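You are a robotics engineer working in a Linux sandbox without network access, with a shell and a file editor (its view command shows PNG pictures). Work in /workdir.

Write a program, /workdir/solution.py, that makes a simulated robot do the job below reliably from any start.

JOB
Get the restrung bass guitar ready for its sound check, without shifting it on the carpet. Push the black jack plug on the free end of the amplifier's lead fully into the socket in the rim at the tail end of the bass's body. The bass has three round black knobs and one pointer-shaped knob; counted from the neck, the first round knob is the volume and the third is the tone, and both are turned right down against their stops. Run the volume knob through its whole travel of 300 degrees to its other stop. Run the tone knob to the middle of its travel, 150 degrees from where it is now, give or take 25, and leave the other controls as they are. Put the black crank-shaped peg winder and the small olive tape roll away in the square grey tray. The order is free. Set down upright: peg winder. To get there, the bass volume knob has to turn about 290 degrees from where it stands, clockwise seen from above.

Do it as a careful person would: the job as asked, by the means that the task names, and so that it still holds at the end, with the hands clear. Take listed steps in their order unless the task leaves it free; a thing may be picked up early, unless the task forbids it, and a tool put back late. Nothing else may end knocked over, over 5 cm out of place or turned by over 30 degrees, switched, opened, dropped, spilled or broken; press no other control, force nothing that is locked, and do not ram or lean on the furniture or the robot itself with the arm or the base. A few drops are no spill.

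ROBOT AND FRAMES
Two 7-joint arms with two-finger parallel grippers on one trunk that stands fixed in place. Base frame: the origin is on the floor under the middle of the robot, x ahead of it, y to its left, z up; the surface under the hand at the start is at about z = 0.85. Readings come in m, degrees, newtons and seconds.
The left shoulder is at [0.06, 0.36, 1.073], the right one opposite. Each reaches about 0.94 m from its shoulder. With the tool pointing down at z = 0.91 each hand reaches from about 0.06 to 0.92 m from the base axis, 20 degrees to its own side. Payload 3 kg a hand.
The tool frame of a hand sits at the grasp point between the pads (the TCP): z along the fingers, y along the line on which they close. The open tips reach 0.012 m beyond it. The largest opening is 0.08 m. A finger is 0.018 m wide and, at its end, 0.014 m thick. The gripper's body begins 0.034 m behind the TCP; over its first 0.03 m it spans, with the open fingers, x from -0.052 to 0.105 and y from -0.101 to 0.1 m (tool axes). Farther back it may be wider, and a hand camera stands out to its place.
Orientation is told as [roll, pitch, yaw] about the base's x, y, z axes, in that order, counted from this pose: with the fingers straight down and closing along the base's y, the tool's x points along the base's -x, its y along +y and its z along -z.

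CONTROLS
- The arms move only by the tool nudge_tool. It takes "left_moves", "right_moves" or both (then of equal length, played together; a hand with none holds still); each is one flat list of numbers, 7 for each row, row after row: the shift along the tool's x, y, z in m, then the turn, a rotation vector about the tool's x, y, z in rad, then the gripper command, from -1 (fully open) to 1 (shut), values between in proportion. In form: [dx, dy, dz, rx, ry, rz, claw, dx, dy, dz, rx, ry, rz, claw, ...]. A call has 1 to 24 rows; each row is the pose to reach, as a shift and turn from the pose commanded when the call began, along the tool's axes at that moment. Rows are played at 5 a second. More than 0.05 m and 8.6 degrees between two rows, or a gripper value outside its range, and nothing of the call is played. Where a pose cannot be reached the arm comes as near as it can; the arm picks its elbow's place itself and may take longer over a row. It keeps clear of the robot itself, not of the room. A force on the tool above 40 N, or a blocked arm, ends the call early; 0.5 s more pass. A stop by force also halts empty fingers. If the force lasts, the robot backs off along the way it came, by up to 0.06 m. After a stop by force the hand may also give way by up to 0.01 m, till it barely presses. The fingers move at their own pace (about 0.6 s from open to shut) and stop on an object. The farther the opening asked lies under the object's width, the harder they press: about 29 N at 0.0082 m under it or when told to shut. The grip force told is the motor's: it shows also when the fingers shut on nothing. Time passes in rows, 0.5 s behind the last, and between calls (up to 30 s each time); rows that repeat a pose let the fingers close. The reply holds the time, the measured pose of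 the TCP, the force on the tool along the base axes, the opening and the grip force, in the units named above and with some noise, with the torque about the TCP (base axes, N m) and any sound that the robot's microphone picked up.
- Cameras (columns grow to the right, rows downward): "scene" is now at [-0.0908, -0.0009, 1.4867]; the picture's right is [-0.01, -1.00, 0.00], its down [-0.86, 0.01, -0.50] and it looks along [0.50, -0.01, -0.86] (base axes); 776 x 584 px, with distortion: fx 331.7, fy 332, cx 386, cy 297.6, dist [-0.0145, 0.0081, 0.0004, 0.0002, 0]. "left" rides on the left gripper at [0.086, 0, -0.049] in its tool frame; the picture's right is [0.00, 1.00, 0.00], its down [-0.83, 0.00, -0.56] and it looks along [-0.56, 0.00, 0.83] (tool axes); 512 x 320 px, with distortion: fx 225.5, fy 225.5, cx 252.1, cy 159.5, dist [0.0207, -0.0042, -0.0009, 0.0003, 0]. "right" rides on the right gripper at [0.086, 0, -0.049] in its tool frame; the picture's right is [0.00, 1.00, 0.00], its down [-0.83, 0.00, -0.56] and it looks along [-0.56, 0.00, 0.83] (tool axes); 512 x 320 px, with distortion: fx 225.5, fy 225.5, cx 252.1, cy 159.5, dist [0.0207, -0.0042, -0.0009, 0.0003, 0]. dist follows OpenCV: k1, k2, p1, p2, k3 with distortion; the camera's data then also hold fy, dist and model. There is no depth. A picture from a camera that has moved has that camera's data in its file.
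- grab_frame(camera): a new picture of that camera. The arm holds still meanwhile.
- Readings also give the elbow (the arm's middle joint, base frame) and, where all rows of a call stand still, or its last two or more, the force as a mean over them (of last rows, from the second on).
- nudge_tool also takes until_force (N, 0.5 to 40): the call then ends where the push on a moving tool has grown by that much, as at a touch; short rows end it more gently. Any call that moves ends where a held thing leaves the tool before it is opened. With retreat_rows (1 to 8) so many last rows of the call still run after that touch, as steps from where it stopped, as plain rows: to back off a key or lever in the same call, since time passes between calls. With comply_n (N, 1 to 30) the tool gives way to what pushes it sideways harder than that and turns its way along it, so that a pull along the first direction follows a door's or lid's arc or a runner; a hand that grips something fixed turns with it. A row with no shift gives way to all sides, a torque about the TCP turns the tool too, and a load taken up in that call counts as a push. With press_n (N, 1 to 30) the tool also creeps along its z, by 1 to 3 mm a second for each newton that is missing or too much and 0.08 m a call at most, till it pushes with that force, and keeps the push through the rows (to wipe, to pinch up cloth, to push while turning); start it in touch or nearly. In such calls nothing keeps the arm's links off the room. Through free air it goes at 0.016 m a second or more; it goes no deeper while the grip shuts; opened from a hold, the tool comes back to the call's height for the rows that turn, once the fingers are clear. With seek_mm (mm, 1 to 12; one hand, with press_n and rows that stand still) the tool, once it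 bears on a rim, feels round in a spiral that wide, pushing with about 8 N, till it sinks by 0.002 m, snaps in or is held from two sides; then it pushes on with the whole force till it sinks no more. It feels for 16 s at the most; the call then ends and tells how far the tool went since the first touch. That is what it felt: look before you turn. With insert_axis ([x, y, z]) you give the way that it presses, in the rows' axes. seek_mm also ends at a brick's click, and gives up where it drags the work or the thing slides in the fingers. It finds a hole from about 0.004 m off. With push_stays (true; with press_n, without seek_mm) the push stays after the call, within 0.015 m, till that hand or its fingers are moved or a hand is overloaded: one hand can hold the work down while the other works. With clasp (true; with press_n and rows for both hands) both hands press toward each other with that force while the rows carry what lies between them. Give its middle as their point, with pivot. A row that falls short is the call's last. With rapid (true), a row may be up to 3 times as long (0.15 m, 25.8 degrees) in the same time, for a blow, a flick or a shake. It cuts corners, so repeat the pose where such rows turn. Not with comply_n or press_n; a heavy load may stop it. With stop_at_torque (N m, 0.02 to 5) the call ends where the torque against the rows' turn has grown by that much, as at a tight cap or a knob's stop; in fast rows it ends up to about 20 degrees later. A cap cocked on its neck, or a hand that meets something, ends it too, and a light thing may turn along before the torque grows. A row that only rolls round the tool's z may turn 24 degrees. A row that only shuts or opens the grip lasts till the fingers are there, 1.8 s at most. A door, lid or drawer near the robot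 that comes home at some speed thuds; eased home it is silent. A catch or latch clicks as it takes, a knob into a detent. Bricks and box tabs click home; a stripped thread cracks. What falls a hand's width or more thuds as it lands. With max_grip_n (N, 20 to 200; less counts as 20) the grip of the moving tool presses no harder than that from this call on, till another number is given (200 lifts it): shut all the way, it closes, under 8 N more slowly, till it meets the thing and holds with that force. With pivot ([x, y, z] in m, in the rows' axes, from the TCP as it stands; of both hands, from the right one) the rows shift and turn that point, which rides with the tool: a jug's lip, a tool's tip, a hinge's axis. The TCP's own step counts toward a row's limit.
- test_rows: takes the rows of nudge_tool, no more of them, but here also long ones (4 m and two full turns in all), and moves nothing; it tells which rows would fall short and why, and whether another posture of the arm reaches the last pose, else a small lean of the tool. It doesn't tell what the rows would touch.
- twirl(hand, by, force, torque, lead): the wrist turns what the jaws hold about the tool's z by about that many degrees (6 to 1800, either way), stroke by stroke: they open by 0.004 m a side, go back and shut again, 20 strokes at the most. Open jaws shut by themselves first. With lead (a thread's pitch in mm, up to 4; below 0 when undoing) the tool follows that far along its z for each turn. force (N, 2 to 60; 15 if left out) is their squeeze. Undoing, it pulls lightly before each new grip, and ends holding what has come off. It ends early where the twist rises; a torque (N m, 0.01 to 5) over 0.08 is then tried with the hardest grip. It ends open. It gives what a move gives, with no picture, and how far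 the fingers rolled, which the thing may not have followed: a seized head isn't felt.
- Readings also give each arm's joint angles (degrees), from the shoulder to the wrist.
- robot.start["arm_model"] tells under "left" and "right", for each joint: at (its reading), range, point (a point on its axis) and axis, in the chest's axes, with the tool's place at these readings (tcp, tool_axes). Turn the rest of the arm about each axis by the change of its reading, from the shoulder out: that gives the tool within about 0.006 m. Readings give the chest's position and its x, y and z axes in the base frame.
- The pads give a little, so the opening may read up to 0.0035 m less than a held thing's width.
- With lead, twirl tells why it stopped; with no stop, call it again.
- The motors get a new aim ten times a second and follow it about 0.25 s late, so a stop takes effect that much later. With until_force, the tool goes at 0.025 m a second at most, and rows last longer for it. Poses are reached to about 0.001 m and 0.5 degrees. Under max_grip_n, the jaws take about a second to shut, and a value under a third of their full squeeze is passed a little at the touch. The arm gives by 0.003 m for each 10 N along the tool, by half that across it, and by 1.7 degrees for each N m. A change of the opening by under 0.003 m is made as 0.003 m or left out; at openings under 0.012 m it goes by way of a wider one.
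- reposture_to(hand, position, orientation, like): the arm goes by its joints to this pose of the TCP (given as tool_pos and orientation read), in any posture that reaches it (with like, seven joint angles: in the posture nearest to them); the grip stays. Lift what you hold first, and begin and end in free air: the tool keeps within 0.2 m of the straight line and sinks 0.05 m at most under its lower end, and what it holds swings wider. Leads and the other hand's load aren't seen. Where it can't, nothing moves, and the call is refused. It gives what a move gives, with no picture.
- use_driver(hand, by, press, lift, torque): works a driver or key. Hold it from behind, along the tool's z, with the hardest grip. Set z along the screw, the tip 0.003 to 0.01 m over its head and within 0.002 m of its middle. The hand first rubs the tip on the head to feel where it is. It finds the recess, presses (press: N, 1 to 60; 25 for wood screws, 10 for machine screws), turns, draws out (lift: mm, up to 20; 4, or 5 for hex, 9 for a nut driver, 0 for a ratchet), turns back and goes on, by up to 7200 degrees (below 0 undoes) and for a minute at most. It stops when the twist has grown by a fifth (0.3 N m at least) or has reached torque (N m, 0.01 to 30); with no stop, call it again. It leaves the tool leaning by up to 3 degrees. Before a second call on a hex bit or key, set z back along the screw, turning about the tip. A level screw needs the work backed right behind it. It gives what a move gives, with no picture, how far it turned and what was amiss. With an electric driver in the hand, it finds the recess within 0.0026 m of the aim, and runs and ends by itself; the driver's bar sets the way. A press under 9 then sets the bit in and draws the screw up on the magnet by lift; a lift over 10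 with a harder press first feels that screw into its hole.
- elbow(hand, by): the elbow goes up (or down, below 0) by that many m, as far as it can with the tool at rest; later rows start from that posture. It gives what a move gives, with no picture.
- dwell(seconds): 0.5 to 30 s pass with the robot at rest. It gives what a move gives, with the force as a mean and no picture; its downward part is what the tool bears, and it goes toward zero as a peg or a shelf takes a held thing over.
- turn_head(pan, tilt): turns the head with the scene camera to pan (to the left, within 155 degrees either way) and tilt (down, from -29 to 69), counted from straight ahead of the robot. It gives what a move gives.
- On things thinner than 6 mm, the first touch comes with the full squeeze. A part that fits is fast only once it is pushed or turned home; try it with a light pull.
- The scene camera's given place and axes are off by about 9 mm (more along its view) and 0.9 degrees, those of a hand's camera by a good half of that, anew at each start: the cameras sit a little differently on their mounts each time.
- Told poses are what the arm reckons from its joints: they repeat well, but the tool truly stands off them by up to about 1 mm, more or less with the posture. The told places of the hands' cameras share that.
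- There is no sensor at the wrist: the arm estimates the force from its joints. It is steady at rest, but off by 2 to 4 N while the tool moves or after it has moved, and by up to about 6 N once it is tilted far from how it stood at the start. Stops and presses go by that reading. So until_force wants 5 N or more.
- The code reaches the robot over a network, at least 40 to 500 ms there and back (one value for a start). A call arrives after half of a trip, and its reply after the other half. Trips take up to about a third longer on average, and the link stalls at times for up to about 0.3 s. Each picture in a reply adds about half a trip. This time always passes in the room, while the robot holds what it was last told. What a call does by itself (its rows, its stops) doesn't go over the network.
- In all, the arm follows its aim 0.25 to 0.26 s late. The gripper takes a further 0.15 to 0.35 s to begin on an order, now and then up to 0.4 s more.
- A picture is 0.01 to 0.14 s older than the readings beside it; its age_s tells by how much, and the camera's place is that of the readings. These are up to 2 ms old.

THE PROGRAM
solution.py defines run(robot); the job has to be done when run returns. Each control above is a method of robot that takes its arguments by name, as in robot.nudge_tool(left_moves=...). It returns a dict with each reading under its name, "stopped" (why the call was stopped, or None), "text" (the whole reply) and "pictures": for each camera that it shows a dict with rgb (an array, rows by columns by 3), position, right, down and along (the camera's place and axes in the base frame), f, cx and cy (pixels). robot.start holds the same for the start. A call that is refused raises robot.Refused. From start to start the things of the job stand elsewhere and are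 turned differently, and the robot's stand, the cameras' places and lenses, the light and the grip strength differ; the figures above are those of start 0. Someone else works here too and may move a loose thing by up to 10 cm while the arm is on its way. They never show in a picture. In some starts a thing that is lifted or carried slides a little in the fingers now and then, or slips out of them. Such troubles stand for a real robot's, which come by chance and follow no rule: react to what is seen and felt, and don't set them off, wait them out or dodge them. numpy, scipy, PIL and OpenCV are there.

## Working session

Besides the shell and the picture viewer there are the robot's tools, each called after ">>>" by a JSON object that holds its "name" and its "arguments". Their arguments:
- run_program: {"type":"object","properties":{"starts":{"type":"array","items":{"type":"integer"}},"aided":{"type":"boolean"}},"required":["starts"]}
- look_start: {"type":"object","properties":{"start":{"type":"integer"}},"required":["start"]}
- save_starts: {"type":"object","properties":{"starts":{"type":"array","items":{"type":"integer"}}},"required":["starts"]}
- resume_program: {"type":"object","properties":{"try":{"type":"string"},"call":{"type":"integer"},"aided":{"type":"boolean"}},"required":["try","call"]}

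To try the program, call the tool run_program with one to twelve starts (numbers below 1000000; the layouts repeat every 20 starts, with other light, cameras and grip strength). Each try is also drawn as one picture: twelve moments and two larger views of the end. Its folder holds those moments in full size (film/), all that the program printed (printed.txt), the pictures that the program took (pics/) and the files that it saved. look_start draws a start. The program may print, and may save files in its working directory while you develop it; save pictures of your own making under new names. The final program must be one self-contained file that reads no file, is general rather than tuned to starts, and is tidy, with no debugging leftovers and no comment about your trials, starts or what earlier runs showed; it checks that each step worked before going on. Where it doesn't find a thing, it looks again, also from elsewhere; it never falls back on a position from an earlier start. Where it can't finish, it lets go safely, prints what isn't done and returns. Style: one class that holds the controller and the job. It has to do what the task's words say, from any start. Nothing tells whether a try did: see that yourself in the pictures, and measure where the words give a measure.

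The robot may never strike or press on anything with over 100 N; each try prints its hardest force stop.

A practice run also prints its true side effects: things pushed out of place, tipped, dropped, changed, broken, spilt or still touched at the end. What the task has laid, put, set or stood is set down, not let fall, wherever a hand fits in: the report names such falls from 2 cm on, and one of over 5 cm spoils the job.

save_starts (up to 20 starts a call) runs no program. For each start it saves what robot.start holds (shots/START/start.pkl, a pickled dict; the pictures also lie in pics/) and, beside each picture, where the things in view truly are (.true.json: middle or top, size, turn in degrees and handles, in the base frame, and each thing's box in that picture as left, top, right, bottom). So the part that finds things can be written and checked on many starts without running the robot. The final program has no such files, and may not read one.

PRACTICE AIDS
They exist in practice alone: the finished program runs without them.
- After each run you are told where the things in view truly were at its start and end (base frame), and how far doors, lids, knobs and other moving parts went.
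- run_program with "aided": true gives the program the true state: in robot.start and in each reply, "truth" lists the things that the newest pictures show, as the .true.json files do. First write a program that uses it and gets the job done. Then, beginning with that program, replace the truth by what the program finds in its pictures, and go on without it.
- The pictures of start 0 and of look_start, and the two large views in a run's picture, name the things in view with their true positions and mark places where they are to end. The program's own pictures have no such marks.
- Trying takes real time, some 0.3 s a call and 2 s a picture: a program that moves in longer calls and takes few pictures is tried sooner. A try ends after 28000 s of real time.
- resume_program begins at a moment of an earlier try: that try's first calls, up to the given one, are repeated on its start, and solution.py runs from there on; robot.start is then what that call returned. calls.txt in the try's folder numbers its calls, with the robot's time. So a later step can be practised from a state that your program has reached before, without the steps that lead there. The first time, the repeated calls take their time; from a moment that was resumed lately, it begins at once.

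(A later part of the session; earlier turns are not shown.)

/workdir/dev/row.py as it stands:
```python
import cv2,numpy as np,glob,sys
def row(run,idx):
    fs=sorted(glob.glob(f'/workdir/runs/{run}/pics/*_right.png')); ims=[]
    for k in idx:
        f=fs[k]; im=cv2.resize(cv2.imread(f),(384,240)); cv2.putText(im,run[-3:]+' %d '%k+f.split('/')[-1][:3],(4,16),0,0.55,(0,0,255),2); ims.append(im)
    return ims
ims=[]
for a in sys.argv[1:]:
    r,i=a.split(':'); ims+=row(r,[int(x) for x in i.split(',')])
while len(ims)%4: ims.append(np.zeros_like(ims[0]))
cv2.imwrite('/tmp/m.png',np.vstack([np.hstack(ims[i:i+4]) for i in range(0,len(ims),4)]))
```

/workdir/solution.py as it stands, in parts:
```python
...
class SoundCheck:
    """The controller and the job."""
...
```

```bash
cd /workdir; sed -n 900,1192p solution.py
```

```text
                    + 20 * ramp(np.linalg.norm(obstacles[:, :2] - base[:2], axis=1).min(), 0.075, 0.03))
            ways.append((cost, stops))
        ways = [stops for _, stops in sorted(ways, key=lambda way: way[0])[:12]]
        way = next((stops for stops in ways if self.in_reach(*stops)), None)
        if way and self.travel(*way[0]) and self.gripping("winder"):
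            self.go(way[1], step=0.015)
        self.put_down(points[(points @ self.pose()[1][2]).argmin()], np.eye(3))

    def tidy(self):
        for name in ("tray", "tape", "winder"):
            if name not in self.things:
                self.search(name)
        free_places = [self.things[name].place for name in ("winder", "tape")]
        for _ in range(14):
            if self.things["winder"].model is not WINDER:
                self.stand_up(free_places)
                self.search("winder")
                continue
            plans = {name: self.grasps(name) for name in ("tape", "winder") if not self.is_stowed(name)}
            if not plans:
                return
            name = min(plans, key=lambda key: plans[key][0].cost + 3.5 * (key == "winder"))
            plan = next((p for p in plans[name][:10] if p.cost < TOO_RISKY and self.in_reach(*p.path)), None)
            if plan is None:
                raise RuntimeError(f"the hand cannot get at the {name}")
            self.stow(name, plan)
            self.search(name)
        if not (self.is_stowed("winder") and self.is_stowed("tape")):
            raise RuntimeError("the winder and the tape are not both in the tray")

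    # The knobs

    def read_knobs(self):
        """Look at the knobs from two sides: note where the bass is, and return each knob's place and index line."""
        for _ in range(3):
            if "bass" not in self.things:
                self.search("bass")
            bass = self.things["bass"]
            above = bass.place + bass.axes @ [-0.004, 0.042, 0.12]
            views = [self.look_from(above, facing(bass.yaw + yaw)) for yaw in (-25, 155)]
            rough = self.fit(KNOBS, views, bass.pose)
            caps = {name: self.fit(CAP, views, (*rough.place + rough.axes @ cap, 0), (0, 1, 2))
                    for name, cap in CAPS.items()}
            if min(cap.quality for cap in caps.values()) > GOOD_FIT:
                break
            self.search("bass")
        else:
            raise RuntimeError("the knobs are not to be seen")
        yaw = heading(caps["volume"].place - caps["tone"].place) - heading(CAPS["volume"])
        self.things["bass"] = self.posed(KNOBS, (*caps["tone"].place[:2], BENCH, yaw), rough.quality)
        for cap in caps.values():
            cap.line = self.index_line(cap, views)
        return caps

    def index_line(self, cap, views):
        """The direction of the bright line that runs out from a knob's cap, in the bass's frame."""
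        angles, radii = np.meshgrid(np.radians(np.arange(0, 360, 2)), np.linspace(0.009, 0.012, 4))
        ring = np.stack([radii * np.cos(angles), radii * np.sin(angles), np.full_like(radii, -0.0005)], -1)
        profile = 0
        for view in views:
            middle = self.fit(CAP, [view], (*cap.place, 0)).place
            blue = self.sample(view, view.rgb[..., 2].astype(np.float32), middle + ring @ self.bass_top().T)
            ridge = blue - np.maximum(np.roll(blue, 8, 1), np.roll(blue, -8, 1))
            profile += np.sort(ridge, 0)[:3].mean(0) / blue.max()
        return 2 * int(profile.argmax())

    def bass_top(self):
        """The axes of the bass's top, which slopes up towards the neck."""
        slope = np.degrees(np.arctan2(CAPS["volume"][2] - CAPS["tone"][2], CAPS["volume"][1]))
        return self.things["bass"].axes @ turned([slope, 0, 0])

    def roll(self, angle, pace, **options):
        """Turn the tool about its own axis, clockwise seen from above; return how far it got."""
        before = self.pose()[1]
        rolls = np.radians(np.linspace(0, angle, int(abs(angle) / pace + 0.99) + 1)[1:])
        if self.nudge([(0, 0, 0, 0, 0, roll) for roll in rolls], **options):
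            return angle
        return heading((before.T @ self.pose()[1])[:, 0])

    def turn_knob(self, cap, yaws, angle, to_stop):
        """Turn a knob clockwise by an angle, in strokes between two yaws of the hand.

        The last degrees before a stop go slowly, and a stop that is felt too early is tried again.
        """
        top = self.bass_top()
        seat = cap.place + 0.001 * top[:, 2]
        quick = max(angle - 18, 0) if to_stop else angle
        axes = top @ facing(yaws[0] if quick >= 0 else yaws[1])
        self.travel(seat + 0.03 * top[:, 2], axes)
        self.grip(KNOB_WIDTH + 0.009)
        if not self.lower((seat, axes)):
            raise RuntimeError("the fingers do not get round the knob")
        strokes, rolled = int(np.ceil(abs(quick) / (yaws[0] - yaws[1]))), 0
        for number in range(strokes + 3 * to_stop):
            if abs(rolled) > 0.5:
                self.roll(-rolled, 15)
            self.grip(0, max_grip_n=20)
            on_knob = self.gripping("knob")
            if on_knob and number < strokes:
                rolled = self.roll(quick / strokes, 7.5)
            elif on_knob:
                rolled = self.roll(min(angle, 24) + 9, 1.5, stop_at_torque=0.25)
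            angle -= rolled
            self.grip(KNOB_WIDTH + 0.009)
            if not on_knob or (number >= strokes and angle < 0):
                break
        self.go((seat + 0.03 * top[:, 2], self.pose()[1]), step=0.015)

    def set_knobs(self):
        """Turn the two knobs until their index lines show the travel asked for."""
        caps = self.read_knobs()
        zero = {name: cap.line for name, cap in caps.items()}
        tone, volume, at_stop = 0, 0, False
        for _ in range(5):
            if abs(tone - TONE_TURN) > 8:
                self.turn_knob(caps["tone"], (116, 41), TONE_TURN - tone, False)
            if not at_stop:
                self.turn_knob(caps["volume"], (140, 69), VOLUME_TURN - volume, True)
            caps, before = self.read_knobs(), volume
            tone, volume = ((zero[name] - caps[name].line + 30) % 360 - 30 for name in ("tone", "volume"))
            at_stop = volume >= VOLUME_TURN - 3 or VOLUME_TURN - 9 < volume <= before
            if abs(tone - TONE_TURN) <= 8 and at_stop:
                return
        raise RuntimeError(f"the volume is turned by {volume} degrees and the tone by {tone}")

    # The plug

    def park_left(self):
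        self.rise(BENCH + 0.16, "left")
        self.go((np.array([0.42, 0.3, 1.28]), facing(0)), hand="left")

    def hold_bass(self):
        """Press on the bare top of the body with the left hand, against the plug's push; true if it bears there."""
        bass = self.things["bass"]
        spot, axes = bass.place + bass.axes @ BARE_TOP + 0.012 * UP, facing(bass.yaw - 80)
        self.opening["left"] = 0
        if not self.go((spot + 0.1 * UP, axes), (spot + 0.015 * UP, axes), hand="left"):
            return False
        for _ in range(3):
            self.go((spot - 0.008 * UP, axes), hand="left", step=0.003, until_force=6)
            if self.pose("left")[0][2] < spot[2] + 0.004:
                break
        self.nudge(np.zeros((6, 6)), "left", press_n=26, comply_n=3, push_stays=True)
        return self.state["left_contact_force"][2] > 10

    def look_at_socket(self, first, second):
        """Where the socket should be, and two pictures of it, each given by a turn, a pitch and a height."""
        bass = self.things["bass"]
        socket, yaw = bass.place + bass.axes @ SOCKET_PLACE, bass.yaw + SOCKET_YAW
        poses = [(socket + turned((yaw + turn) * UP) @ [-0.035, 0, height], facing(yaw + turn, pitch))
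                 for turn, pitch, height in (first, second)]
        view = self.look_from(*poses[0])
        self.go(self.leant(*poses[1]))
        return socket, yaw, [view, self.snap()]

    def find_socket(self):
        """The socket's mouth, and axes whose x runs into it."""
        for offsets in ([(20, -5, 0.06), (-20, -12, 0.045)], [(0, -10, 0.07), (35, -10, 0.05)]):
            socket, yaw, views = self.look_at_socket(*offsets)
            ring = self.fit(SOCKET, views, (*socket, yaw), (0, 1))
            if ring.quality > GOOD_FIT:
                return ring.place, ring.axes @ turned([0, -SOCKET_RISE, 0])
            self.read_knobs()
        raise RuntimeError("the socket is not to be seen")

    def inspect_plug(self):
        """Look at the loose plug from opposite sides, which also sharpens the camera's calibration."""
        if "plug" not in self.things:
            self.search("plug")
        plug = self.things["plug"]
        yaw = wrapped(plug.yaw + 90 - 120, 180) + 120
        views = [self.look_from(plug.place + 0.11 * UP, facing(yaw - turn)) for turn in (0, 180)]
        self.calibrate(views)
        if not self.seek("plug", views, plug.place, 0.12):
            self.search("plug")

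    def take_plug(self):
        """Take the plug by its barrel; return the place of its tip in the tool frame, or None."""
        plug = self.things["plug"]
        grasp = plug.place + plug.axes @ [-0.0122, 0, 0.0137], facing(plug.yaw)
        plan = SimpleNamespace(path=self.approach(grasp, 0, 0.02), opening=0.028, kind="plug")
        if self.hazard([grasp], plan.opening, self.obstacles(["amplifier", "bass"]), 0.004)[0] > TOO_RISKY:
            raise RuntimeError("the hand cannot get at the plug")
        if not self.take("plug", plan):
            return None
        plug, place = self.things["plug"], self.pose()[0]
        return np.array([-((plug.place - place) @ plug.axes)[0] - PIN_LENGTH, 0, place[2] - BENCH - BARREL_RADIUS])

    def way_in(self, tip, mouth, socket_axes):
        """The tool's poses with the plug's tip clear of the bass, just before the mouth, and in up to the catch."""
        way, axes = socket_axes[:, 0], socket_axes @ FINGERS_DOWN
        tips = [mouth - 0.03 * way + 0.008 * UP, mouth - 0.012 * way, mouth + (PIN_LENGTH - 0.006) * way]
        return [self.leant(place - axes @ tip, axes, way, place) for place in tips]

    def insert(self, clear, before, inside):
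        """Carry the plug to the socket and slide its pin in; true if the pin has entered."""
        def entered():
            return np.linalg.norm(self.pose()[0] - inside[0]) < 0.0125
        place, axes = self.pose()
        self.go((place + 0.02 * UP, axes), clear, before, step=0.02)
        if self.gripping("plug"):
            self.go(inside, step=0.004, until_force=8)
        if self.gripping("plug") and not entered():
            self.press_plug(10, 3, seek_mm=7)
        return self.gripping("plug") and entered()

    def push_home(self):
        """Push the plug past its catch while the left hand holds the bass; true if it snaps in or stands a pull."""
        def snaps(force):
            self.press_plug(force, 9)
            return "heard: snap" in self.state["text"]
        home = False
        if self.hold_bass():
            home = snaps(20) or snaps(25)
            self.press_plug(2, 6)
            seat = self.pose()[0]
            if not home and not self.nudge([(0.001 * k, 0, 0, 0, 0, 0) for k in range(1, 9)], until_force=6):
                home = np.linalg.norm(self.pose()[0] - seat) < 0.0025 and self.press_plug(2, 8)
        self.park_left()
        return home

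    def press_plug(self, force, rows, **options):
        return self.nudge(np.zeros((rows, 6)), press_n=force, insert_axis=[-1, 0, 0], **options)

    def lay_plug_down(self, rest, tip, way_in):
        """Take the plug back the way it came and lay it where it lay at first, if it is still held."""
        if self.gripping("plug"):
            place, axes = self.pose()
            spot, level = rest.place + rest.axes @ [tip[0] + PIN_LENGTH, 0, BARREL_RADIUS + tip[2]], facing(rest.yaw)
            at_socket = np.linalg.norm(place - way_in[2][0]) < 0.035
            back = way_in[1::-1] if at_socket else [(place + 0.02 * UP, axes)]
            self.go(*back, (spot + 0.018 * UP, level), step=0.015)
            place, axes = self.pose()
            self.go((np.array([*place[:2], spot[2] - 0.001]), axes), step=0.003, until_force=7)
        place, axes = self.pose()
        self.let_go()
        self.things["plug"] = self.posed(PLUG, (*place[:2], BENCH, heading(-axes[:, 0])))

    def plug_is_home(self, mouth, socket_axes):
        """Whether the barrel stands out of the socket; the lead would draw a loose plug out."""
        barrel = mouth + np.linspace(-0.022, -0.01, 12)[None, :, None] * socket_axes[:, 0]
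        views = self.look_at_socket((-50, 0, 0.06), (40, 0, 0.06))[2]
        return min(self.sample(view, self.evidence(view, "foreign"), barrel).mean() for view in views) > 0.6

    def plug_in(self):
        rest = None
        for _ in range(8):
            self.inspect_plug()
            rest = rest or self.things["plug"]
            at_rest = np.linalg.norm(self.things["plug"].place - rest.place) < 0.02
            mouth, socket_axes = self.find_socket()
            tip = self.take_plug()
            if tip is None:
                continue
            way_in = self.way_in(tip, mouth, socket_axes)
            if (at_rest or tip[2] < 0.0095) and self.insert(*way_in) and self.push_home():
                self.let_go()
                if self.plug_is_home(mouth, socket_axes):
                    return
                self.things["plug"] = self.posed(PLUG, (*mouth[:2] - 0.05 * socket_axes[:2, 0], BENCH, rest.yaw))
            else:
                self.lay_plug_down(rest, tip, way_in)
        raise RuntimeError("the plug is not home in the socket")

    # The job

    def clear_hands(self):
        """Set down whatever is still held, and take both hands away from the bench."""
        if self.held:
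            place, axes = self.pose()
            self.go((np.array([*place[:2], BENCH + 0.013]), axes), step=0.003, until_force=7)
            self.let_go()
        self.rise(CRUISE)
        place, axes = self.pose()
        self.go(self.leant(np.array([*place[:2], BENCH + 0.25]), axes))
        self.park_left()

    def run(self):
        steps = (("looking over the bench", lambda: self.survey(SHAPES)),
                 ("putting the winder and the tape away", self.tidy), ("setting the knobs", self.set_knobs),
                 ("plugging the lead in", self.plug_in), ("taking the hands clear", self.clear_hands))
        self.park_left()
        for what, step in steps:
            try:
                step()
            except Exception as trouble:
                print(f"Not done: {what}: {trouble}")
                with suppress(self.robot.Refused):
                    self.clear_hands()


def run(robot):
    SoundCheck(robot).run()
```

```bash
cd /workdir/dev; python3 row.py 051_start211:11,12,13,14,15,16,17,18,19,20,21,22; cp /tmp/m.png /tmp/m1.png; python3 row.py 051_start211:31,32,33,34,35,36,37,38,39,40,41,42,43,44,45,46,47,48,49,50; cp /tmp/m.png /tmp/m2.png; python3 row.py 051_start216:23,24,25,26,27,28,29,30,31,32,33,34,35,36,37,38,39,40,41,42,43,44,45,46; cp /tmp/m.png /tmp/m3.png; sed -n 30,50p ../runs/051_start211/calls.txt | cut -c1-200; echo; sed -n 128,190p ../runs/051_start211/calls.txt | cut -c1-160
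```

```text
30 47.7 s nudge_tool
31 47.8 s grab_frame
32 48.4 s test_rows
33 49.8 s nudge_tool
34 49.9 s grab_frame
35 51.5 s nudge_tool
36 51.5 s grab_frame
37 53.6 s nudge_tool
38 54.8 s nudge_tool
39 56.3 s nudge_tool
40 56.4 s grab_frame
41 59.5 s nudge_tool
42 61.0 s nudge_tool
43 62.2 s nudge_tool
44 63.5 s nudge_tool
45 64.9 s nudge_tool
46 65.0 s grab_frame
47 67.4 s nudge_tool
48 67.5 s grab_frame
49 69.2 s nudge_tool
50 69.3 s grab_frame

128 192.1 s grab_frame
129 197.2 s nudge_tool
130 198.2 s nudge_tool
131 198.2 s grab_frame
132 204.3 s nudge_tool
133 207.3 s nudge_tool
134 207.3 s grab_frame
135 209.3 s nudge_tool
136 209.4 s grab_frame
137 210.5 s nudge_tool
138 214.4 s nudge_tool
139 214.5 s grab_frame
140 215.9 s nudge_tool
141 216.0 s grab_frame
142 217.5 s nudge_tool
143 218.6 s nudge_tool
144 220.1 s nudge_tool
145 221.3 s nudge_tool
146 222.5 s nudge_tool
147 223.9 s nudge_tool
148 227.2 s nudge_tool
149 227.2 s grab_frame
150 232.4 s nudge_tool
151 233.6 s nudge_tool
152 233.6 s grab_frame
153 239.7 s nudge_tool
154 242.1 s nudge_tool
155 242.2 s grab_frame
156 244.2 s nudge_tool
157 244.3 s grab_frame
158 245.4 s nudge_tool
159 249.2 s nudge_tool
160 249.3 s grab_frame
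161 250.8 s nudge_tool
162 250.9 s grab_frame
163 252.5 s nudge_tool
164 253.7 s nudge_tool
165 255.0 s nudge_tool
166 256.2 s nudge_tool
167 257.4 s nudge_tool
168 258.8 s nudge_tool
169 262.1 s nudge_tool
170 262.2 s grab_frame
171 267.3 s nudge_tool
172 268.6 s nudge_tool
173 268.7 s grab_frame
174 275.1 s nudge_tool
175 277.9 s nudge_tool
176 277.9 s grab_frame
177 279.9 s nudge_tool
178 280.0 s grab_frame
179 281.1 s nudge_tool
180 285.0 s nudge_tool
181 285.1 s grab_frame
182 286.6 s nudge_tool
183 286.6 s grab_frame
184 288.1 s nudge_tool
185 289.3 s nudge_tool
186 294.0 s nudge_tool
187 296.4 s nudge_tool
188 300.2 s nudge_tool
189 302.3 s nudge_tool
190 304.1 s nudge_toolTraceback (most recent call last):
  File "/workdir/dev/row.py", line 9, in <module>
    r,i=a.split(':'); ims+=row(r,[int(x) for x in i.split(',')])
                           ~~~^^^^^^^^^^^^^^^^^^^^^^^^^^^^^^^^^^
  File "/workdir/dev/row.py", line 5, in row
    f=fs[k]; im=cv2.resize(cv2.imread(f),(384,240)); cv2.putText(im,run[-3:]+' %d '%k+f.split('/')[-1][:3],(4,16),0,0.55,(0,0,255),2); ims.append(im)
      ~~^^^
IndexError: list index out of range
Traceback (most recent call last):
  File "/workdir/dev/row.py", line 9, in <module>
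    r,i=a.split(':'); ims+=row(r,[int(x) for x in i.split(',')])
                           ~~~^^^^^^^^^^^^^^^^^^^^^^^^^^^^^^^^^^
  File "/workdir/dev/row.py", line 5, in row
    f=fs[k]; im=cv2.resize(cv2.imread(f),(384,240)); cv2.putText(im,run[-3:]+' %d '%k+f.split('/')[-1][:3],(4,16),0,0.55,(0,0,255),2); ims.append(im)
      ~~^^^
IndexError: list index out of range
```

```bash
cd /workdir/dev; python3 row.py 051_start211:11,12,13,14,15,16,17,18,19,20,21,22; cp /tmp/m.png /tmp/m1.png; python3 row.py 051_start211:30,31,32,33,34,35,36,37,38,39,40,41,42,43,44,45,46,47,48,49; cp /tmp/m.png /tmp/m2.png; python3 row.py 051_start216:22,23,24,25,26,27,28,29,30,31,32,33,34,35,36,37,38,39,40,41,42,43,44,45; cp /tmp/m.png /tmp/m3.png; ls -la /tmp/m?.png
```

```text
-rw-r--r-- 1 agent agent 1552275 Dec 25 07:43 /tmp/m0.png
-rw-r--r-- 1 agent agent 1548616 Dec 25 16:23 /tmp/m1.png
-rw-r--r-- 1 agent agent 1548616 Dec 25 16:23 /tmp/m2.png
-rw-r--r-- 1 agent agent 1548616 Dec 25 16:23 /tmp/m3.png
-rw-r--r-- 1 agent agent 1535694 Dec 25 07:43 /tmp/m4.pngTraceback (most recent call last):
  File "/workdir/dev/row.py", line 9, in <module>
    r,i=a.split(':'); ims+=row(r,[int(x) for x in i.split(',')])
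                           ~~~^^^^^^^^^^^^^^^^^^^^^^^^^^^^^^^^^^
  File "/workdir/dev/row.py", line 5, in row
    f=fs[k]; im=cv2.resize(cv2.imread(f),(384,240)); cv2.putText(im,run[-3:]+' %d '%k+f.split('/')[-1][:3],(4,16),0,0.55,(0,0,255),2); ims.append(im)
      ~~^^^
IndexError: list index out of range
Traceback (most recent call last):
  File "/workdir/dev/row.py", line 9, in <module>
    r,i=a.split(':'); ims+=row(r,[int(x) for x in i.split(',')])
                           ~~~^^^^^^^^^^^^^^^^^^^^^^^^^^^^^^^^^^
  File "/workdir/dev/row.py", line 5, in row
    f=fs[k]; im=cv2.resize(cv2.imread(f),(384,240)); cv2.putText(im,run[-3:]+' %d '%k+f.split('/')[-1][:3],(4,16),0,0.55,(0,0,255),2); ims.append(im)
      ~~^^^
IndexError: list index out of range
```

```bash
cd /workdir/dev; for s in 211 216; do ls ../runs/051_start$s/pics/*_right.png | wc -l; done; python3 row.py 051_start211:29,30,31,32,33,34,35,36,37,38,39,40,41,42,43,44,45,46,47,48 && cp /tmp/m.png /tmp/m2.png; python3 row.py 051_start216:21,22,23,24,25,26,27,28,29,30,31,32,33,34,35,36,37,38,39,40,41,42,43,44 && cp /tmp/m.png /tmp/m3.png; ls -la /tmp/m?.png
```

```text
49
44
-rw-r--r-- 1 agent agent 1552275 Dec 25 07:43 /tmp/m0.png
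-rw-r--r-- 1 agent agent 1548616 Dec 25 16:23 /tmp/m1.png
-rw-r--r-- 1 agent agent 2572462 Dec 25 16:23 /tmp/m2.png
-rw-r--r-- 1 agent agent 1548616 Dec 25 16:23 /tmp/m3.png
-rw-r--r-- 1 agent agent 1535694 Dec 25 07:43 /tmp/m4.pngTraceback (most recent call last):
  File "/workdir/dev/row.py", line 9, in <module>
    r,i=a.split(':'); ims+=row(r,[int(x) for x in i.split(',')])
                           ~~~^^^^^^^^^^^^^^^^^^^^^^^^^^^^^^^^^^
  File "/workdir/dev/row.py", line 5, in row
    f=fs[k]; im=cv2.resize(cv2.imread(f),(384,240)); cv2.putText(im,run[-3:]+' %d '%k+f.split('/')[-1][:3],(4,16),0,0.55,(0,0,255),2); ims.append(im)
      ~~^^^
IndexError: list index out of range
```

```bash
cd /workdir/dev; python3 row.py 051_start216:20,21,22,23,24,25,26,27,28,29,30,31,32,33,34,35,36,37,38,39,40,41,42,43 && cp /tmp/m.png /tmp/m3.png; sed -n 108,175p ../runs/051_start216/calls.txt | tr '\n' ';'
```

```text
108 186.2 s nudge_tool;109 190.8 s nudge_tool;110 190.9 s grab_frame;111 192.4 s nudge_tool;112 192.5 s grab_frame;113 194.0 s nudge_tool;114 195.2 s nudge_tool;115 200.1 s nudge_tool;116 202.7 s nudge_tool;117 206.7 s nudge_tool;118 209.1 s nudge_tool;119 210.9 s nudge_tool;120 213.3 s nudge_tool;121 215.1 s nudge_tool;122 216.3 s nudge_tool;123 219.7 s nudge_tool;124 221.2 s nudge_tool;125 222.4 s nudge_tool;126 224.0 s nudge_tool;127 227.1 s nudge_tool;128 227.2 s grab_frame;129 230.6 s nudge_tool;130 230.7 s grab_frame;131 231.7 s nudge_tool;132 235.0 s nudge_tool;133 235.1 s grab_frame;134 240.4 s nudge_tool;135 241.4 s nudge_tool;136 241.6 s grab_frame;137 247.9 s nudge_tool;138 251.1 s nudge_tool;139 251.2 s grab_frame;140 253.2 s nudge_tool;141 253.3 s grab_frame;142 254.5 s nudge_tool;143 256.3 s nudge_tool;144 256.4 s grab_frame;145 258.5 s nudge_tool;146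 258.6 s grab_frame;147 260.1 s nudge_tool;148 261.3 s nudge_tool;149 264.7 s nudge_tool;150 266.5 s nudge_tool;151 267.7 s nudge_tool;152 268.9 s nudge_tool;153 270.4 s nudge_tool;154 273.7 s nudge_tool;155 273.8 s grab_frame;156 279.0 s nudge_tool;157 280.2 s nudge_tool;158 280.3 s grab_frame;159 286.6 s nudge_tool;160 289.7 s nudge_tool;161 289.8 s grab_frame;162 291.9 s nudge_tool;163 292.0 s grab_frame;164 293.1 s nudge_tool;165 297.9 s nudge_tool;166 298.0 s grab_frame;167 300.0 s nudge_tool;168 300.1 s grab_frame;169 301.8 s nudge_tool;170 303.0 s nudge_tool;171 308.1 s nudge_tool;172 310.8 s nudge_tool;173 314.8 s nudge_tool;174 317.1 s nudge_tool;175 318.9 s nudge_tool;
```

View /tmp/m1.png

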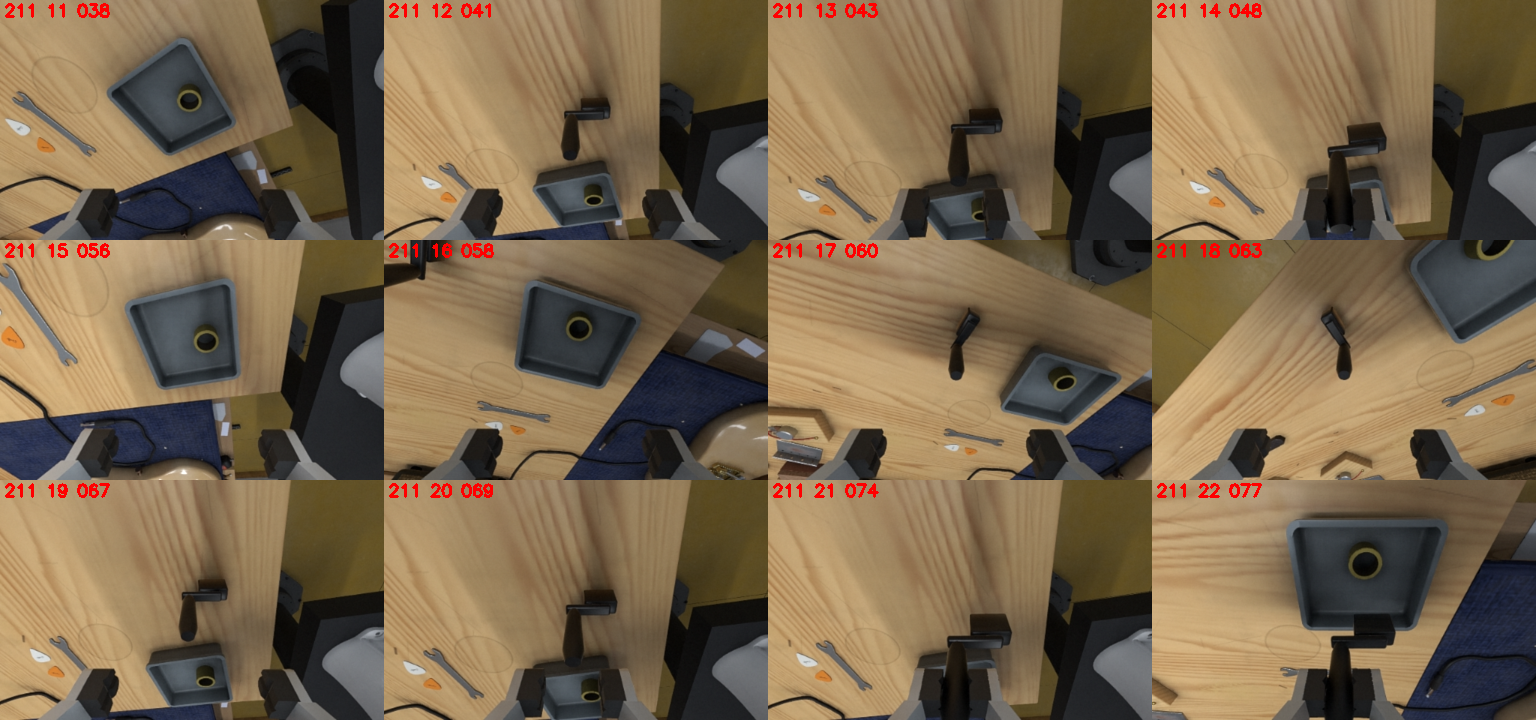

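View /tmp/m2.png

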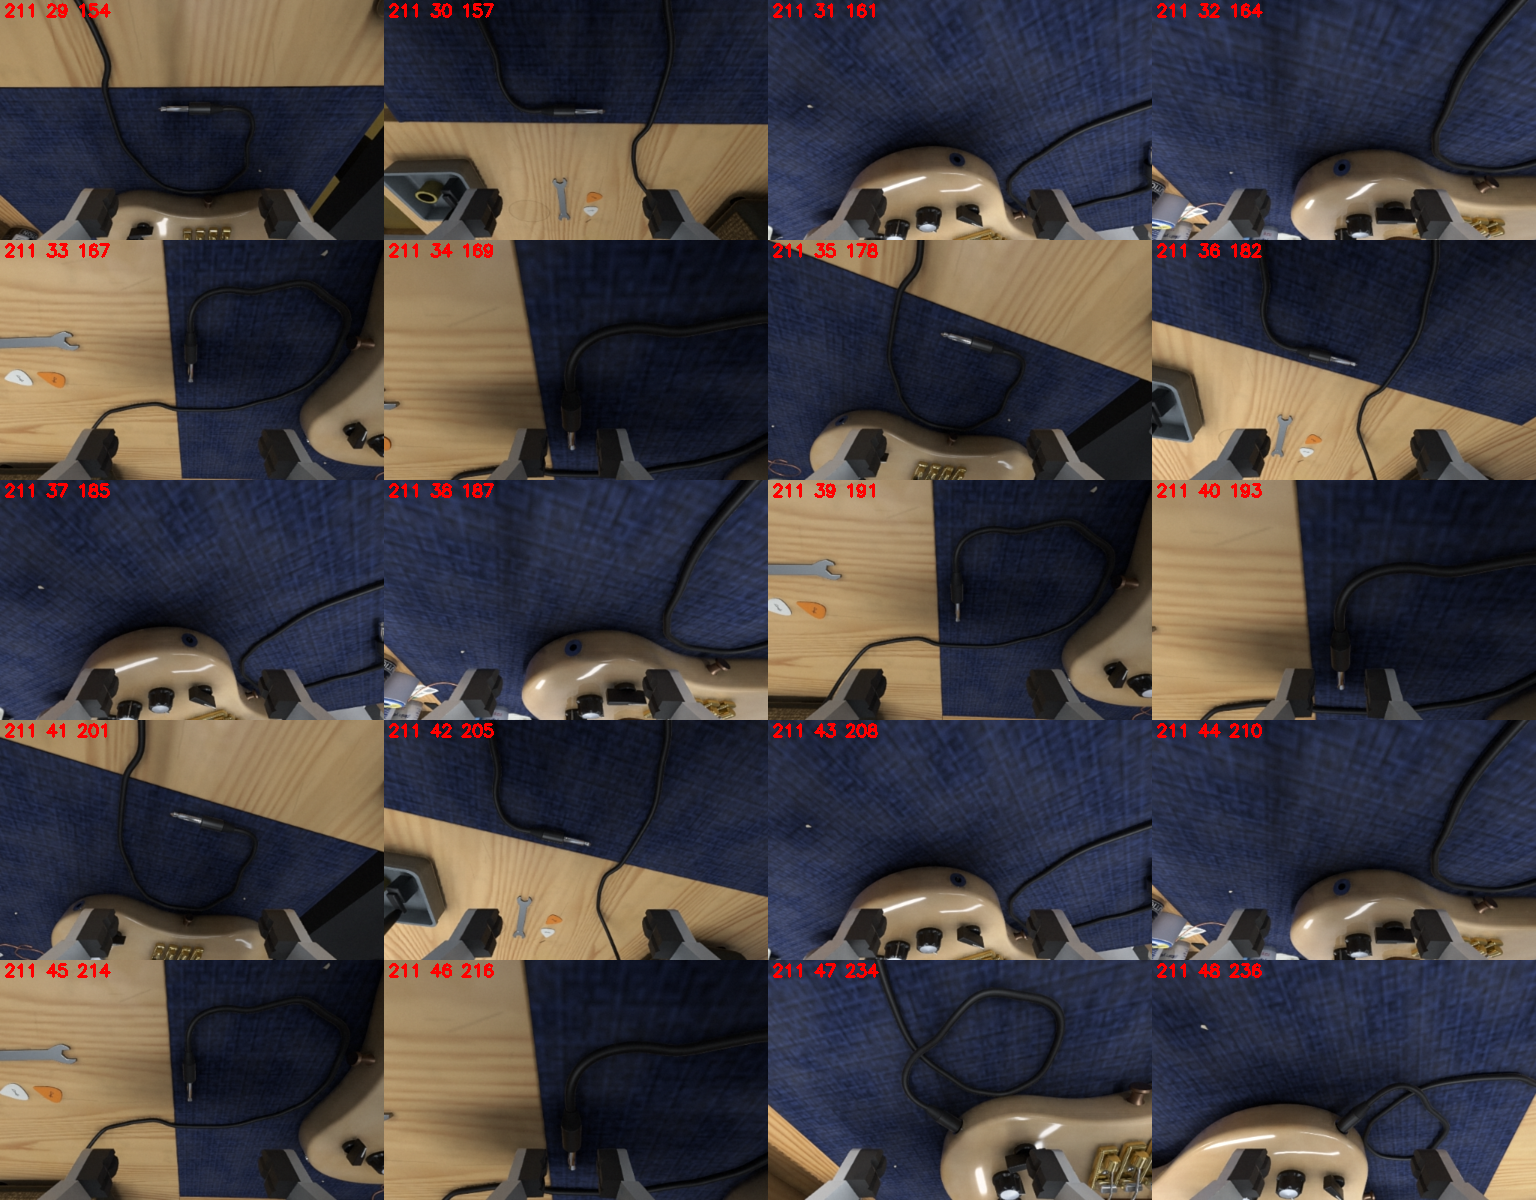

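View /tmp/m3.png

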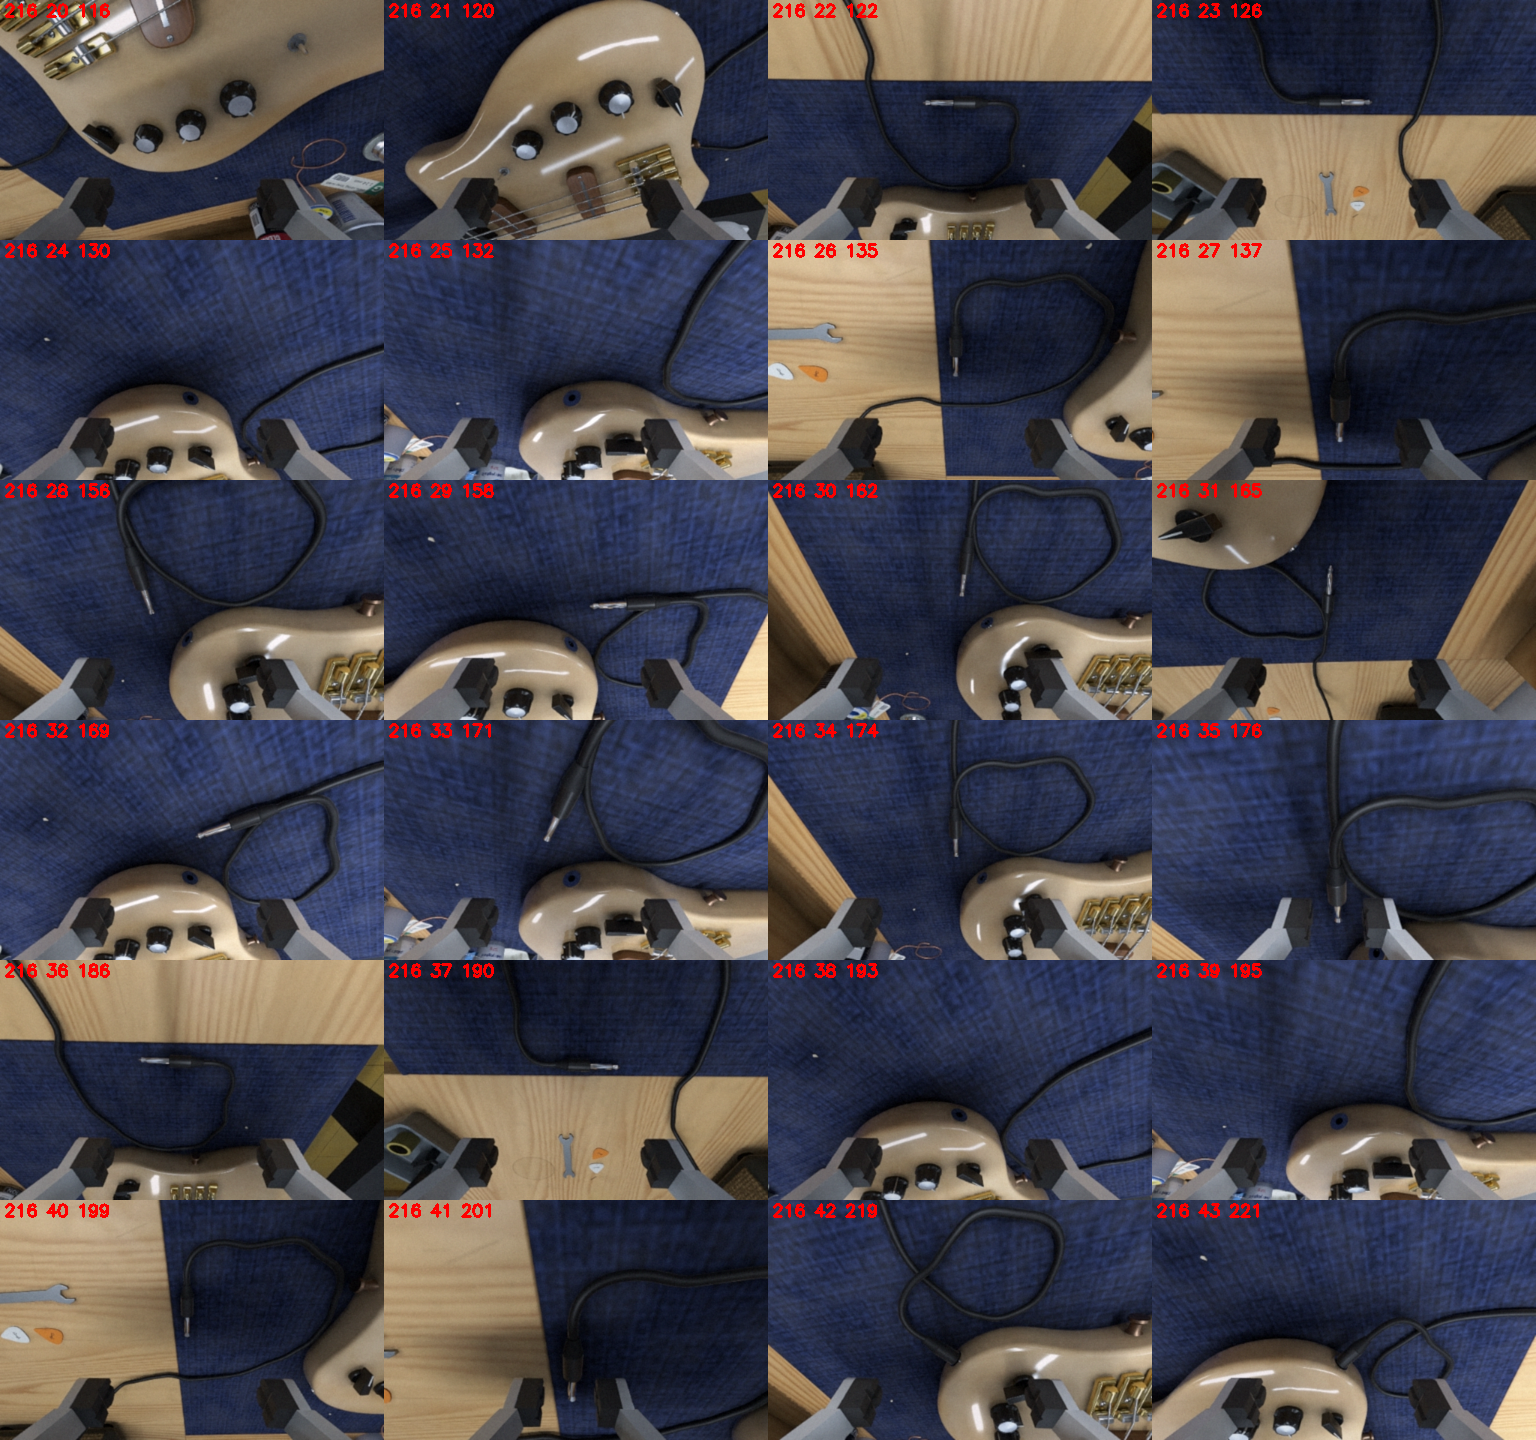

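```bash
cd /workdir; cp dev/final_051.py solution.py; cat >> solution.py <<'EOF'


class _Log:
    def __init__(self, robot):
        self._r, self._n = robot, 0
        self.start, self.Refused = robot.start, robot.Refused

    def __getattr__(self, name):
        f = getattr(self._r, name)

        def call(**kw):
            out = f(**kw)
            self._n += 1
            if name == "nudge_tool":
                opts = {k: v for k, v in kw.items() if "moves" not in k}
                hand = "left" if "left_moves" in kw else "right"
                lines = [l for l in out["text"].splitlines() if not l.startswith(("left_", "right_", "chest", "head"))]
                with open("log.txt", "a") as fh:
                    fh.write(f"{self._n} {hand} {opts} pos {out[hand + '_tool_pos']} F {out[hand + '_contact_force']} gap {out[hand + '_finger_gap']} stop {out['stopped']} | {' / '.join(lines)}\n")
            return out
        return call


def run(robot):
    SoundCheck(_Log(robot)).run()
EOF
python3 -c "import ast;ast.parse(open('solution.py').read())"
```

```text
(no output)
```

>>> {"name": "run_program", "arguments": {"starts": [211,216]}}

```text
start 211: the program ran to its end; ended at 232 s after 141 calls; force stops 0; side effects: none; picture: runs/052_start211/film.png
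truly, at the start (base frame, m): black jack plug middle [0.583, -0.4, 0.856], turned -90.0 degrees; bass guitar middle [0.566, 0.244, 0.911], turned 38.0 degrees; bass volume knob middle [0.675, -0.101, 0.904], turned to 0.0 degrees (shut 0.0, open 300.0); bass tone knob middle [0.684, -0.187, 0.898], turned to 0.0 degrees (shut 0.0, open 300.0); peg winder middle [0.374, -0.674, 0.887], turned -13.0 degrees; grey tray top [0.416, -0.532, 0.854], turned 92.0 degrees; olive masking tape roll middle [0.445, -0.743, 0.859], turned 46.0 degrees; pickup selector switch middle [0.508, 0.132, 0.927], turned to 0.0 degrees (shut -22.0, open 22.0); bass boost knob middle [0.684, -0.144, 0.901], turned to 20.0 degrees (shut 0.0, open 300.0); filter pointer knob middle [0.668, -0.225, 0.894], turned to 135.0 degrees (shut 0.0, open 150.0); grey tray middle [0.416, -0.532, 0.862], turned 92.0 degrees; green guitar pick middle [0.93, 0.034, 1.006], turned -70.0 degrees
truly, at the end (base frame, m): black jack plug middle [0.73, -0.257, 0.868], turned 38.0 degrees; bass guitar middle [0.566, 0.245, 0.911], turned 38.0 degrees; bass volume knob middle [0.675, -0.101, 0.904], turned to 300.0 degrees (shut 0.0, open 300.0); bass tone knob middle [0.684, -0.187, 0.898], turned to 150.9 degrees (shut 0.0, open 300.0); peg winder middle [0.439, -0.54, 0.891], turned -86.0 degrees; grey tray top [0.416, -0.532, 0.854], turned 92.0 degrees; olive masking tape roll middle [0.4, -0.531, 0.863], turned 47.0 degrees; filter pointer knob middle [0.668, -0.225, 0.894], turned to 135.0 degrees (shut 0.0, open 150.0); bass boost knob middle [0.684, -0.144, 0.901], turned to 20.0 degrees (shut 0.0, open 300.0); instrument lead middle [0.716, -0.41, 0.887]; contact cleaner can middle [0.929, -0.114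, 0.907], turned -70.0 degrees; silver jack plug middle [0.808, -0.576, 1.053], turned -90.0 degrees; purple guitar pick middle [0.943, 0.008, 1.007], turned -90.0 degrees; copper desoldering braid middle [0.843, -0.029, 0.853]; black guitar pick middle [0.949, 0.026, 1.006], turned 110.0 degrees; green guitar pick middle [0.93, 0.034, 1.006], turned -70.0 degrees
truly, parts that move: bass volume knob turns from 0 (shut) to 300 (open) degrees: 0 at the start, 0 to 300 on the way, 300 at the end; bass tone knob turns from 0 (shut) to 300 (open) degrees: 0 at the start, 0 to 150.9 on the way, 150.9 at the end; pickup selector switch turns from -22 (shut) to 22 (open) degrees: 0 at the start, 0 to 0 on the way, 0 at the end; bass boost knob turns from 0 (shut) to 300 (open) degrees: 20 at the start, 20 to 20 on the way, 20 at the end; filter pointer knob turns from 0 (shut) to 150 (open) degrees: 135 at the start, 135 to 135 on the way, 135 at the end; amplifier volume knob turns from 0 (shut) to 300 (open) degrees: 0 at the start, 0 to 0 on the way, 0 at the end; amplifier power switch turns from -22 (shut) to 22 (open) degrees: -22 at the start, -22 to -22 on the way, -22 at the end; preamp switch turns from -22 (shut) to 22 (open) degrees: 22 at the start, 22 to 22 on the way, 22 at the end

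start 216: the program ran to its end; ended at 233 s after 133 calls; force stops 0; side effects: none; picture: runs/052_start216/film.png
truly, at the start (base frame, m): black jack plug middle [0.683, -0.4, 0.856], turned -90.0 degrees; bass guitar middle [0.666, 0.244, 0.911], turned 38.0 degrees; bass volume knob middle [0.775, -0.101, 0.904], turned to 0.0 degrees (shut 0.0, open 300.0); bass tone knob middle [0.784, -0.187, 0.898], turned to 0.0 degrees (shut 0.0, open 300.0); peg winder middle [0.683, -0.487, 0.887], turned 39.0 degrees; grey tray top [0.469, -0.537, 0.854], turned 24.0 degrees; olive masking tape roll middle [0.441, -0.68, 0.859], turned 99.0 degrees; pickup selector switch middle [0.608, 0.132, 0.927], turned to 0.0 degrees (shut -22.0, open 22.0); grey tray middle [0.469, -0.537, 0.862], turned 24.0 degrees
truly, at the end (base frame, m): black jack plug middle [0.83, -0.257, 0.868], turned 38.0 degrees; bass guitar middle [0.667, 0.244, 0.911], turned 38.0 degrees; bass volume knob middle [0.775, -0.101, 0.904], turned to 298.5 degrees (shut 0.0, open 300.0); bass tone knob middle [0.784, -0.187, 0.898], turned to 149.9 degrees (shut 0.0, open 300.0); peg winder middle [0.471, -0.562, 0.891], turned 23.0 degrees; grey tray top [0.469, -0.537, 0.854], turned 24.0 degrees; olive masking tape roll middle [0.462, -0.522, 0.863], turned 34.0 degrees; filter pointer knob middle [0.768, -0.226, 0.894], turned to 135.0 degrees (shut 0.0, open 150.0); bass boost knob middle [0.784, -0.144, 0.901], turned to 20.0 degrees (shut 0.0, open 300.0); instrument lead middle [0.818, -0.405, 0.887]; contact cleaner can middle [1.029, -0.114, 0.907], turned -70.0 degrees; silver jack plug middle [0.908, -0.576, 1.053], turned -90.0 degrees; purple guitar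 pick middle [1.043, 0.008, 1.007], turned -90.0 degrees; copper desoldering braid middle [0.943, -0.029, 0.853]; black guitar pick middle [1.049, 0.026, 1.006], turned 110.0 degrees; green guitar pick middle [1.03, 0.034, 1.006], turned -70.0 degrees
truly, parts that move: bass volume knob turns from 0 (shut) to 300 (open) degrees: 0 at the start, 0 to 298.5 on the way, 298.5 at the end; bass tone knob turns from 0 (shut) to 300 (open) degrees: 0 at the start, 0 to 149.9 on the way, 149.9 at the end; pickup selector switch turns from -22 (shut) to 22 (open) degrees: 0 at the start, 0 to 0 on the way, 0 at the end; amplifier volume knob turns from 0 (shut) to 300 (open) degrees: 0 at the start, 0 to 0 on the way, 0 at the end; filter pointer knob turns from 0 (shut) to 150 (open) degrees: 135 at the start, 135 to 135 on the way, 135 at the end; bass boost knob turns from 0 (shut) to 300 (open) degrees: 20 at the start, 20 to 20 on the way, 20 at the end; preamp switch turns from -22 (shut) to 22 (open) degrees: 22 at the start, 22 to 22 on the way, 22 at the end
```

```bash
cd /workdir; grep -E "^1(1[3-9]|2[0-6]) " runs/052_start216/log.txt | cut -c1-420; cat > solution.py <<'EOF'
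def run(robot):
    print(robot.start["text"])
    out = robot.grab_frame(camera="right")
    for t in out.get("truth", []):
        if "black jack" in str(t):
            print(t)
EOF
```

```text
113 right {'until_force': 8} pos [0.6849, -0.3998, 0.863] F [-0.9, -1.6, 0.6] gap 0.0271 stop None | clock: 193.7 / right joints allow a turn about the tool's z of: [150.0, -240.0]
114 right {'max_grip_n': 200} pos [0.6849, -0.4, 0.863] F [-0.8, -1.3, 0.6] gap 0.011 stop None | clock: 194.9 / right joints allow a turn about the tool's z of: [150.0, -240.0]
115 right {} pos [0.853, -0.2872, 0.8741] F [0.0, -1.5, 1.3] gap 0.011 stop None | clock: 199.9 / right joints allow a turn about the tool's z of: [250.0, -90.0]
116 right {'until_force': 8} pos [0.8315, -0.2583, 0.8754] F [-0.6, -2.0, 1.4] gap 0.011 stop None | clock: 202.6 / right joints allow a turn about the tool's z of: [250.0, -100.0]
117 left {} pos [0.6036, -0.114, 0.9245] F [0.4, 0.2, 1.6] gap 0.0 stop None | clock: 206.6 / left joints allow a turn about the tool's z of: [190.0, -170.0]
118 left {'until_force': 6} pos [0.6038, -0.1154, 0.9086] F [0.6, -2.0, 1.5] gap 0.0 stop stopped in row 8 (left hand): the force on the tool changed by as much as was asked; the commanded pose now lies on the row's line, as far along as the tool got | clock: 208.7 / left joints allow a turn about the tool's z of: [190.0, -170.0] / stopped in row 8 (left hand): the force on the tool changed by as much as was asked; t
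119 left {'press_n': 26, 'comply_n': 3, 'push_stays': True} pos [0.6037, -0.1153, 0.9084] F [-2.1, -0.3, 25.5] gap 0.0 stop None | clock: 210.5 / left joints allow a turn about the tool's z of: [190.0, -170.0]
120 right {'press_n': 20, 'insert_axis': [-1, 0, 0]} pos [0.8279, -0.2548, 0.8747] F [18.6, -9.3, -2.2] gap 0.011 stop None | clock: 212.9 / right joints allow a turn about the tool's z of: [190.0, -100.0] / heard: snap
121 right {'press_n': 2, 'insert_axis': [-1, 0, 0]} pos [0.828, -0.2548, 0.8744] F [0.7, -2.6, 0.6] gap 0.011 stop None | clock: 214.7 / right joints allow a turn about the tool's z of: [240.0, -100.0]
122 left {} pos [0.6032, -0.1139, 0.9939] F [0.4, -0.5, -1.2] gap 0.0 stop None | clock: 215.9 / left joints allow a turn about the tool's z of: [30.0, -70.0]
123 left {} pos [0.4189, 0.2999, 1.2796] F [1.8, -1.6, 0.2] gap 0.0 stop None | clock: 219.4 / left joints allow a turn about the tool's z of: [310.0, -200.0]
124 right {} pos [0.8281, -0.2549, 0.8744] F [-1.2, -1.6, 2.3] gap 0.02 stop None | clock: 221.0 / right joints allow a turn about the tool's z of: [250.0, -100.0]
125 right {} pos [0.83, -0.2575, 0.9092] F [-1.1, -1.0, 0.4] gap 0.02 stop None | clock: 222.2 / right joints allow a turn about the tool's z of: [250.0, -100.0]
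126 right {} pos [0.83, -0.2569, 0.9606] F [-1.1, -1.7, -0.1] gap 0.0796 stop None | clock: 223.7 / right joints allow a turn about the tool's z of: [250.0, -100.0]
```

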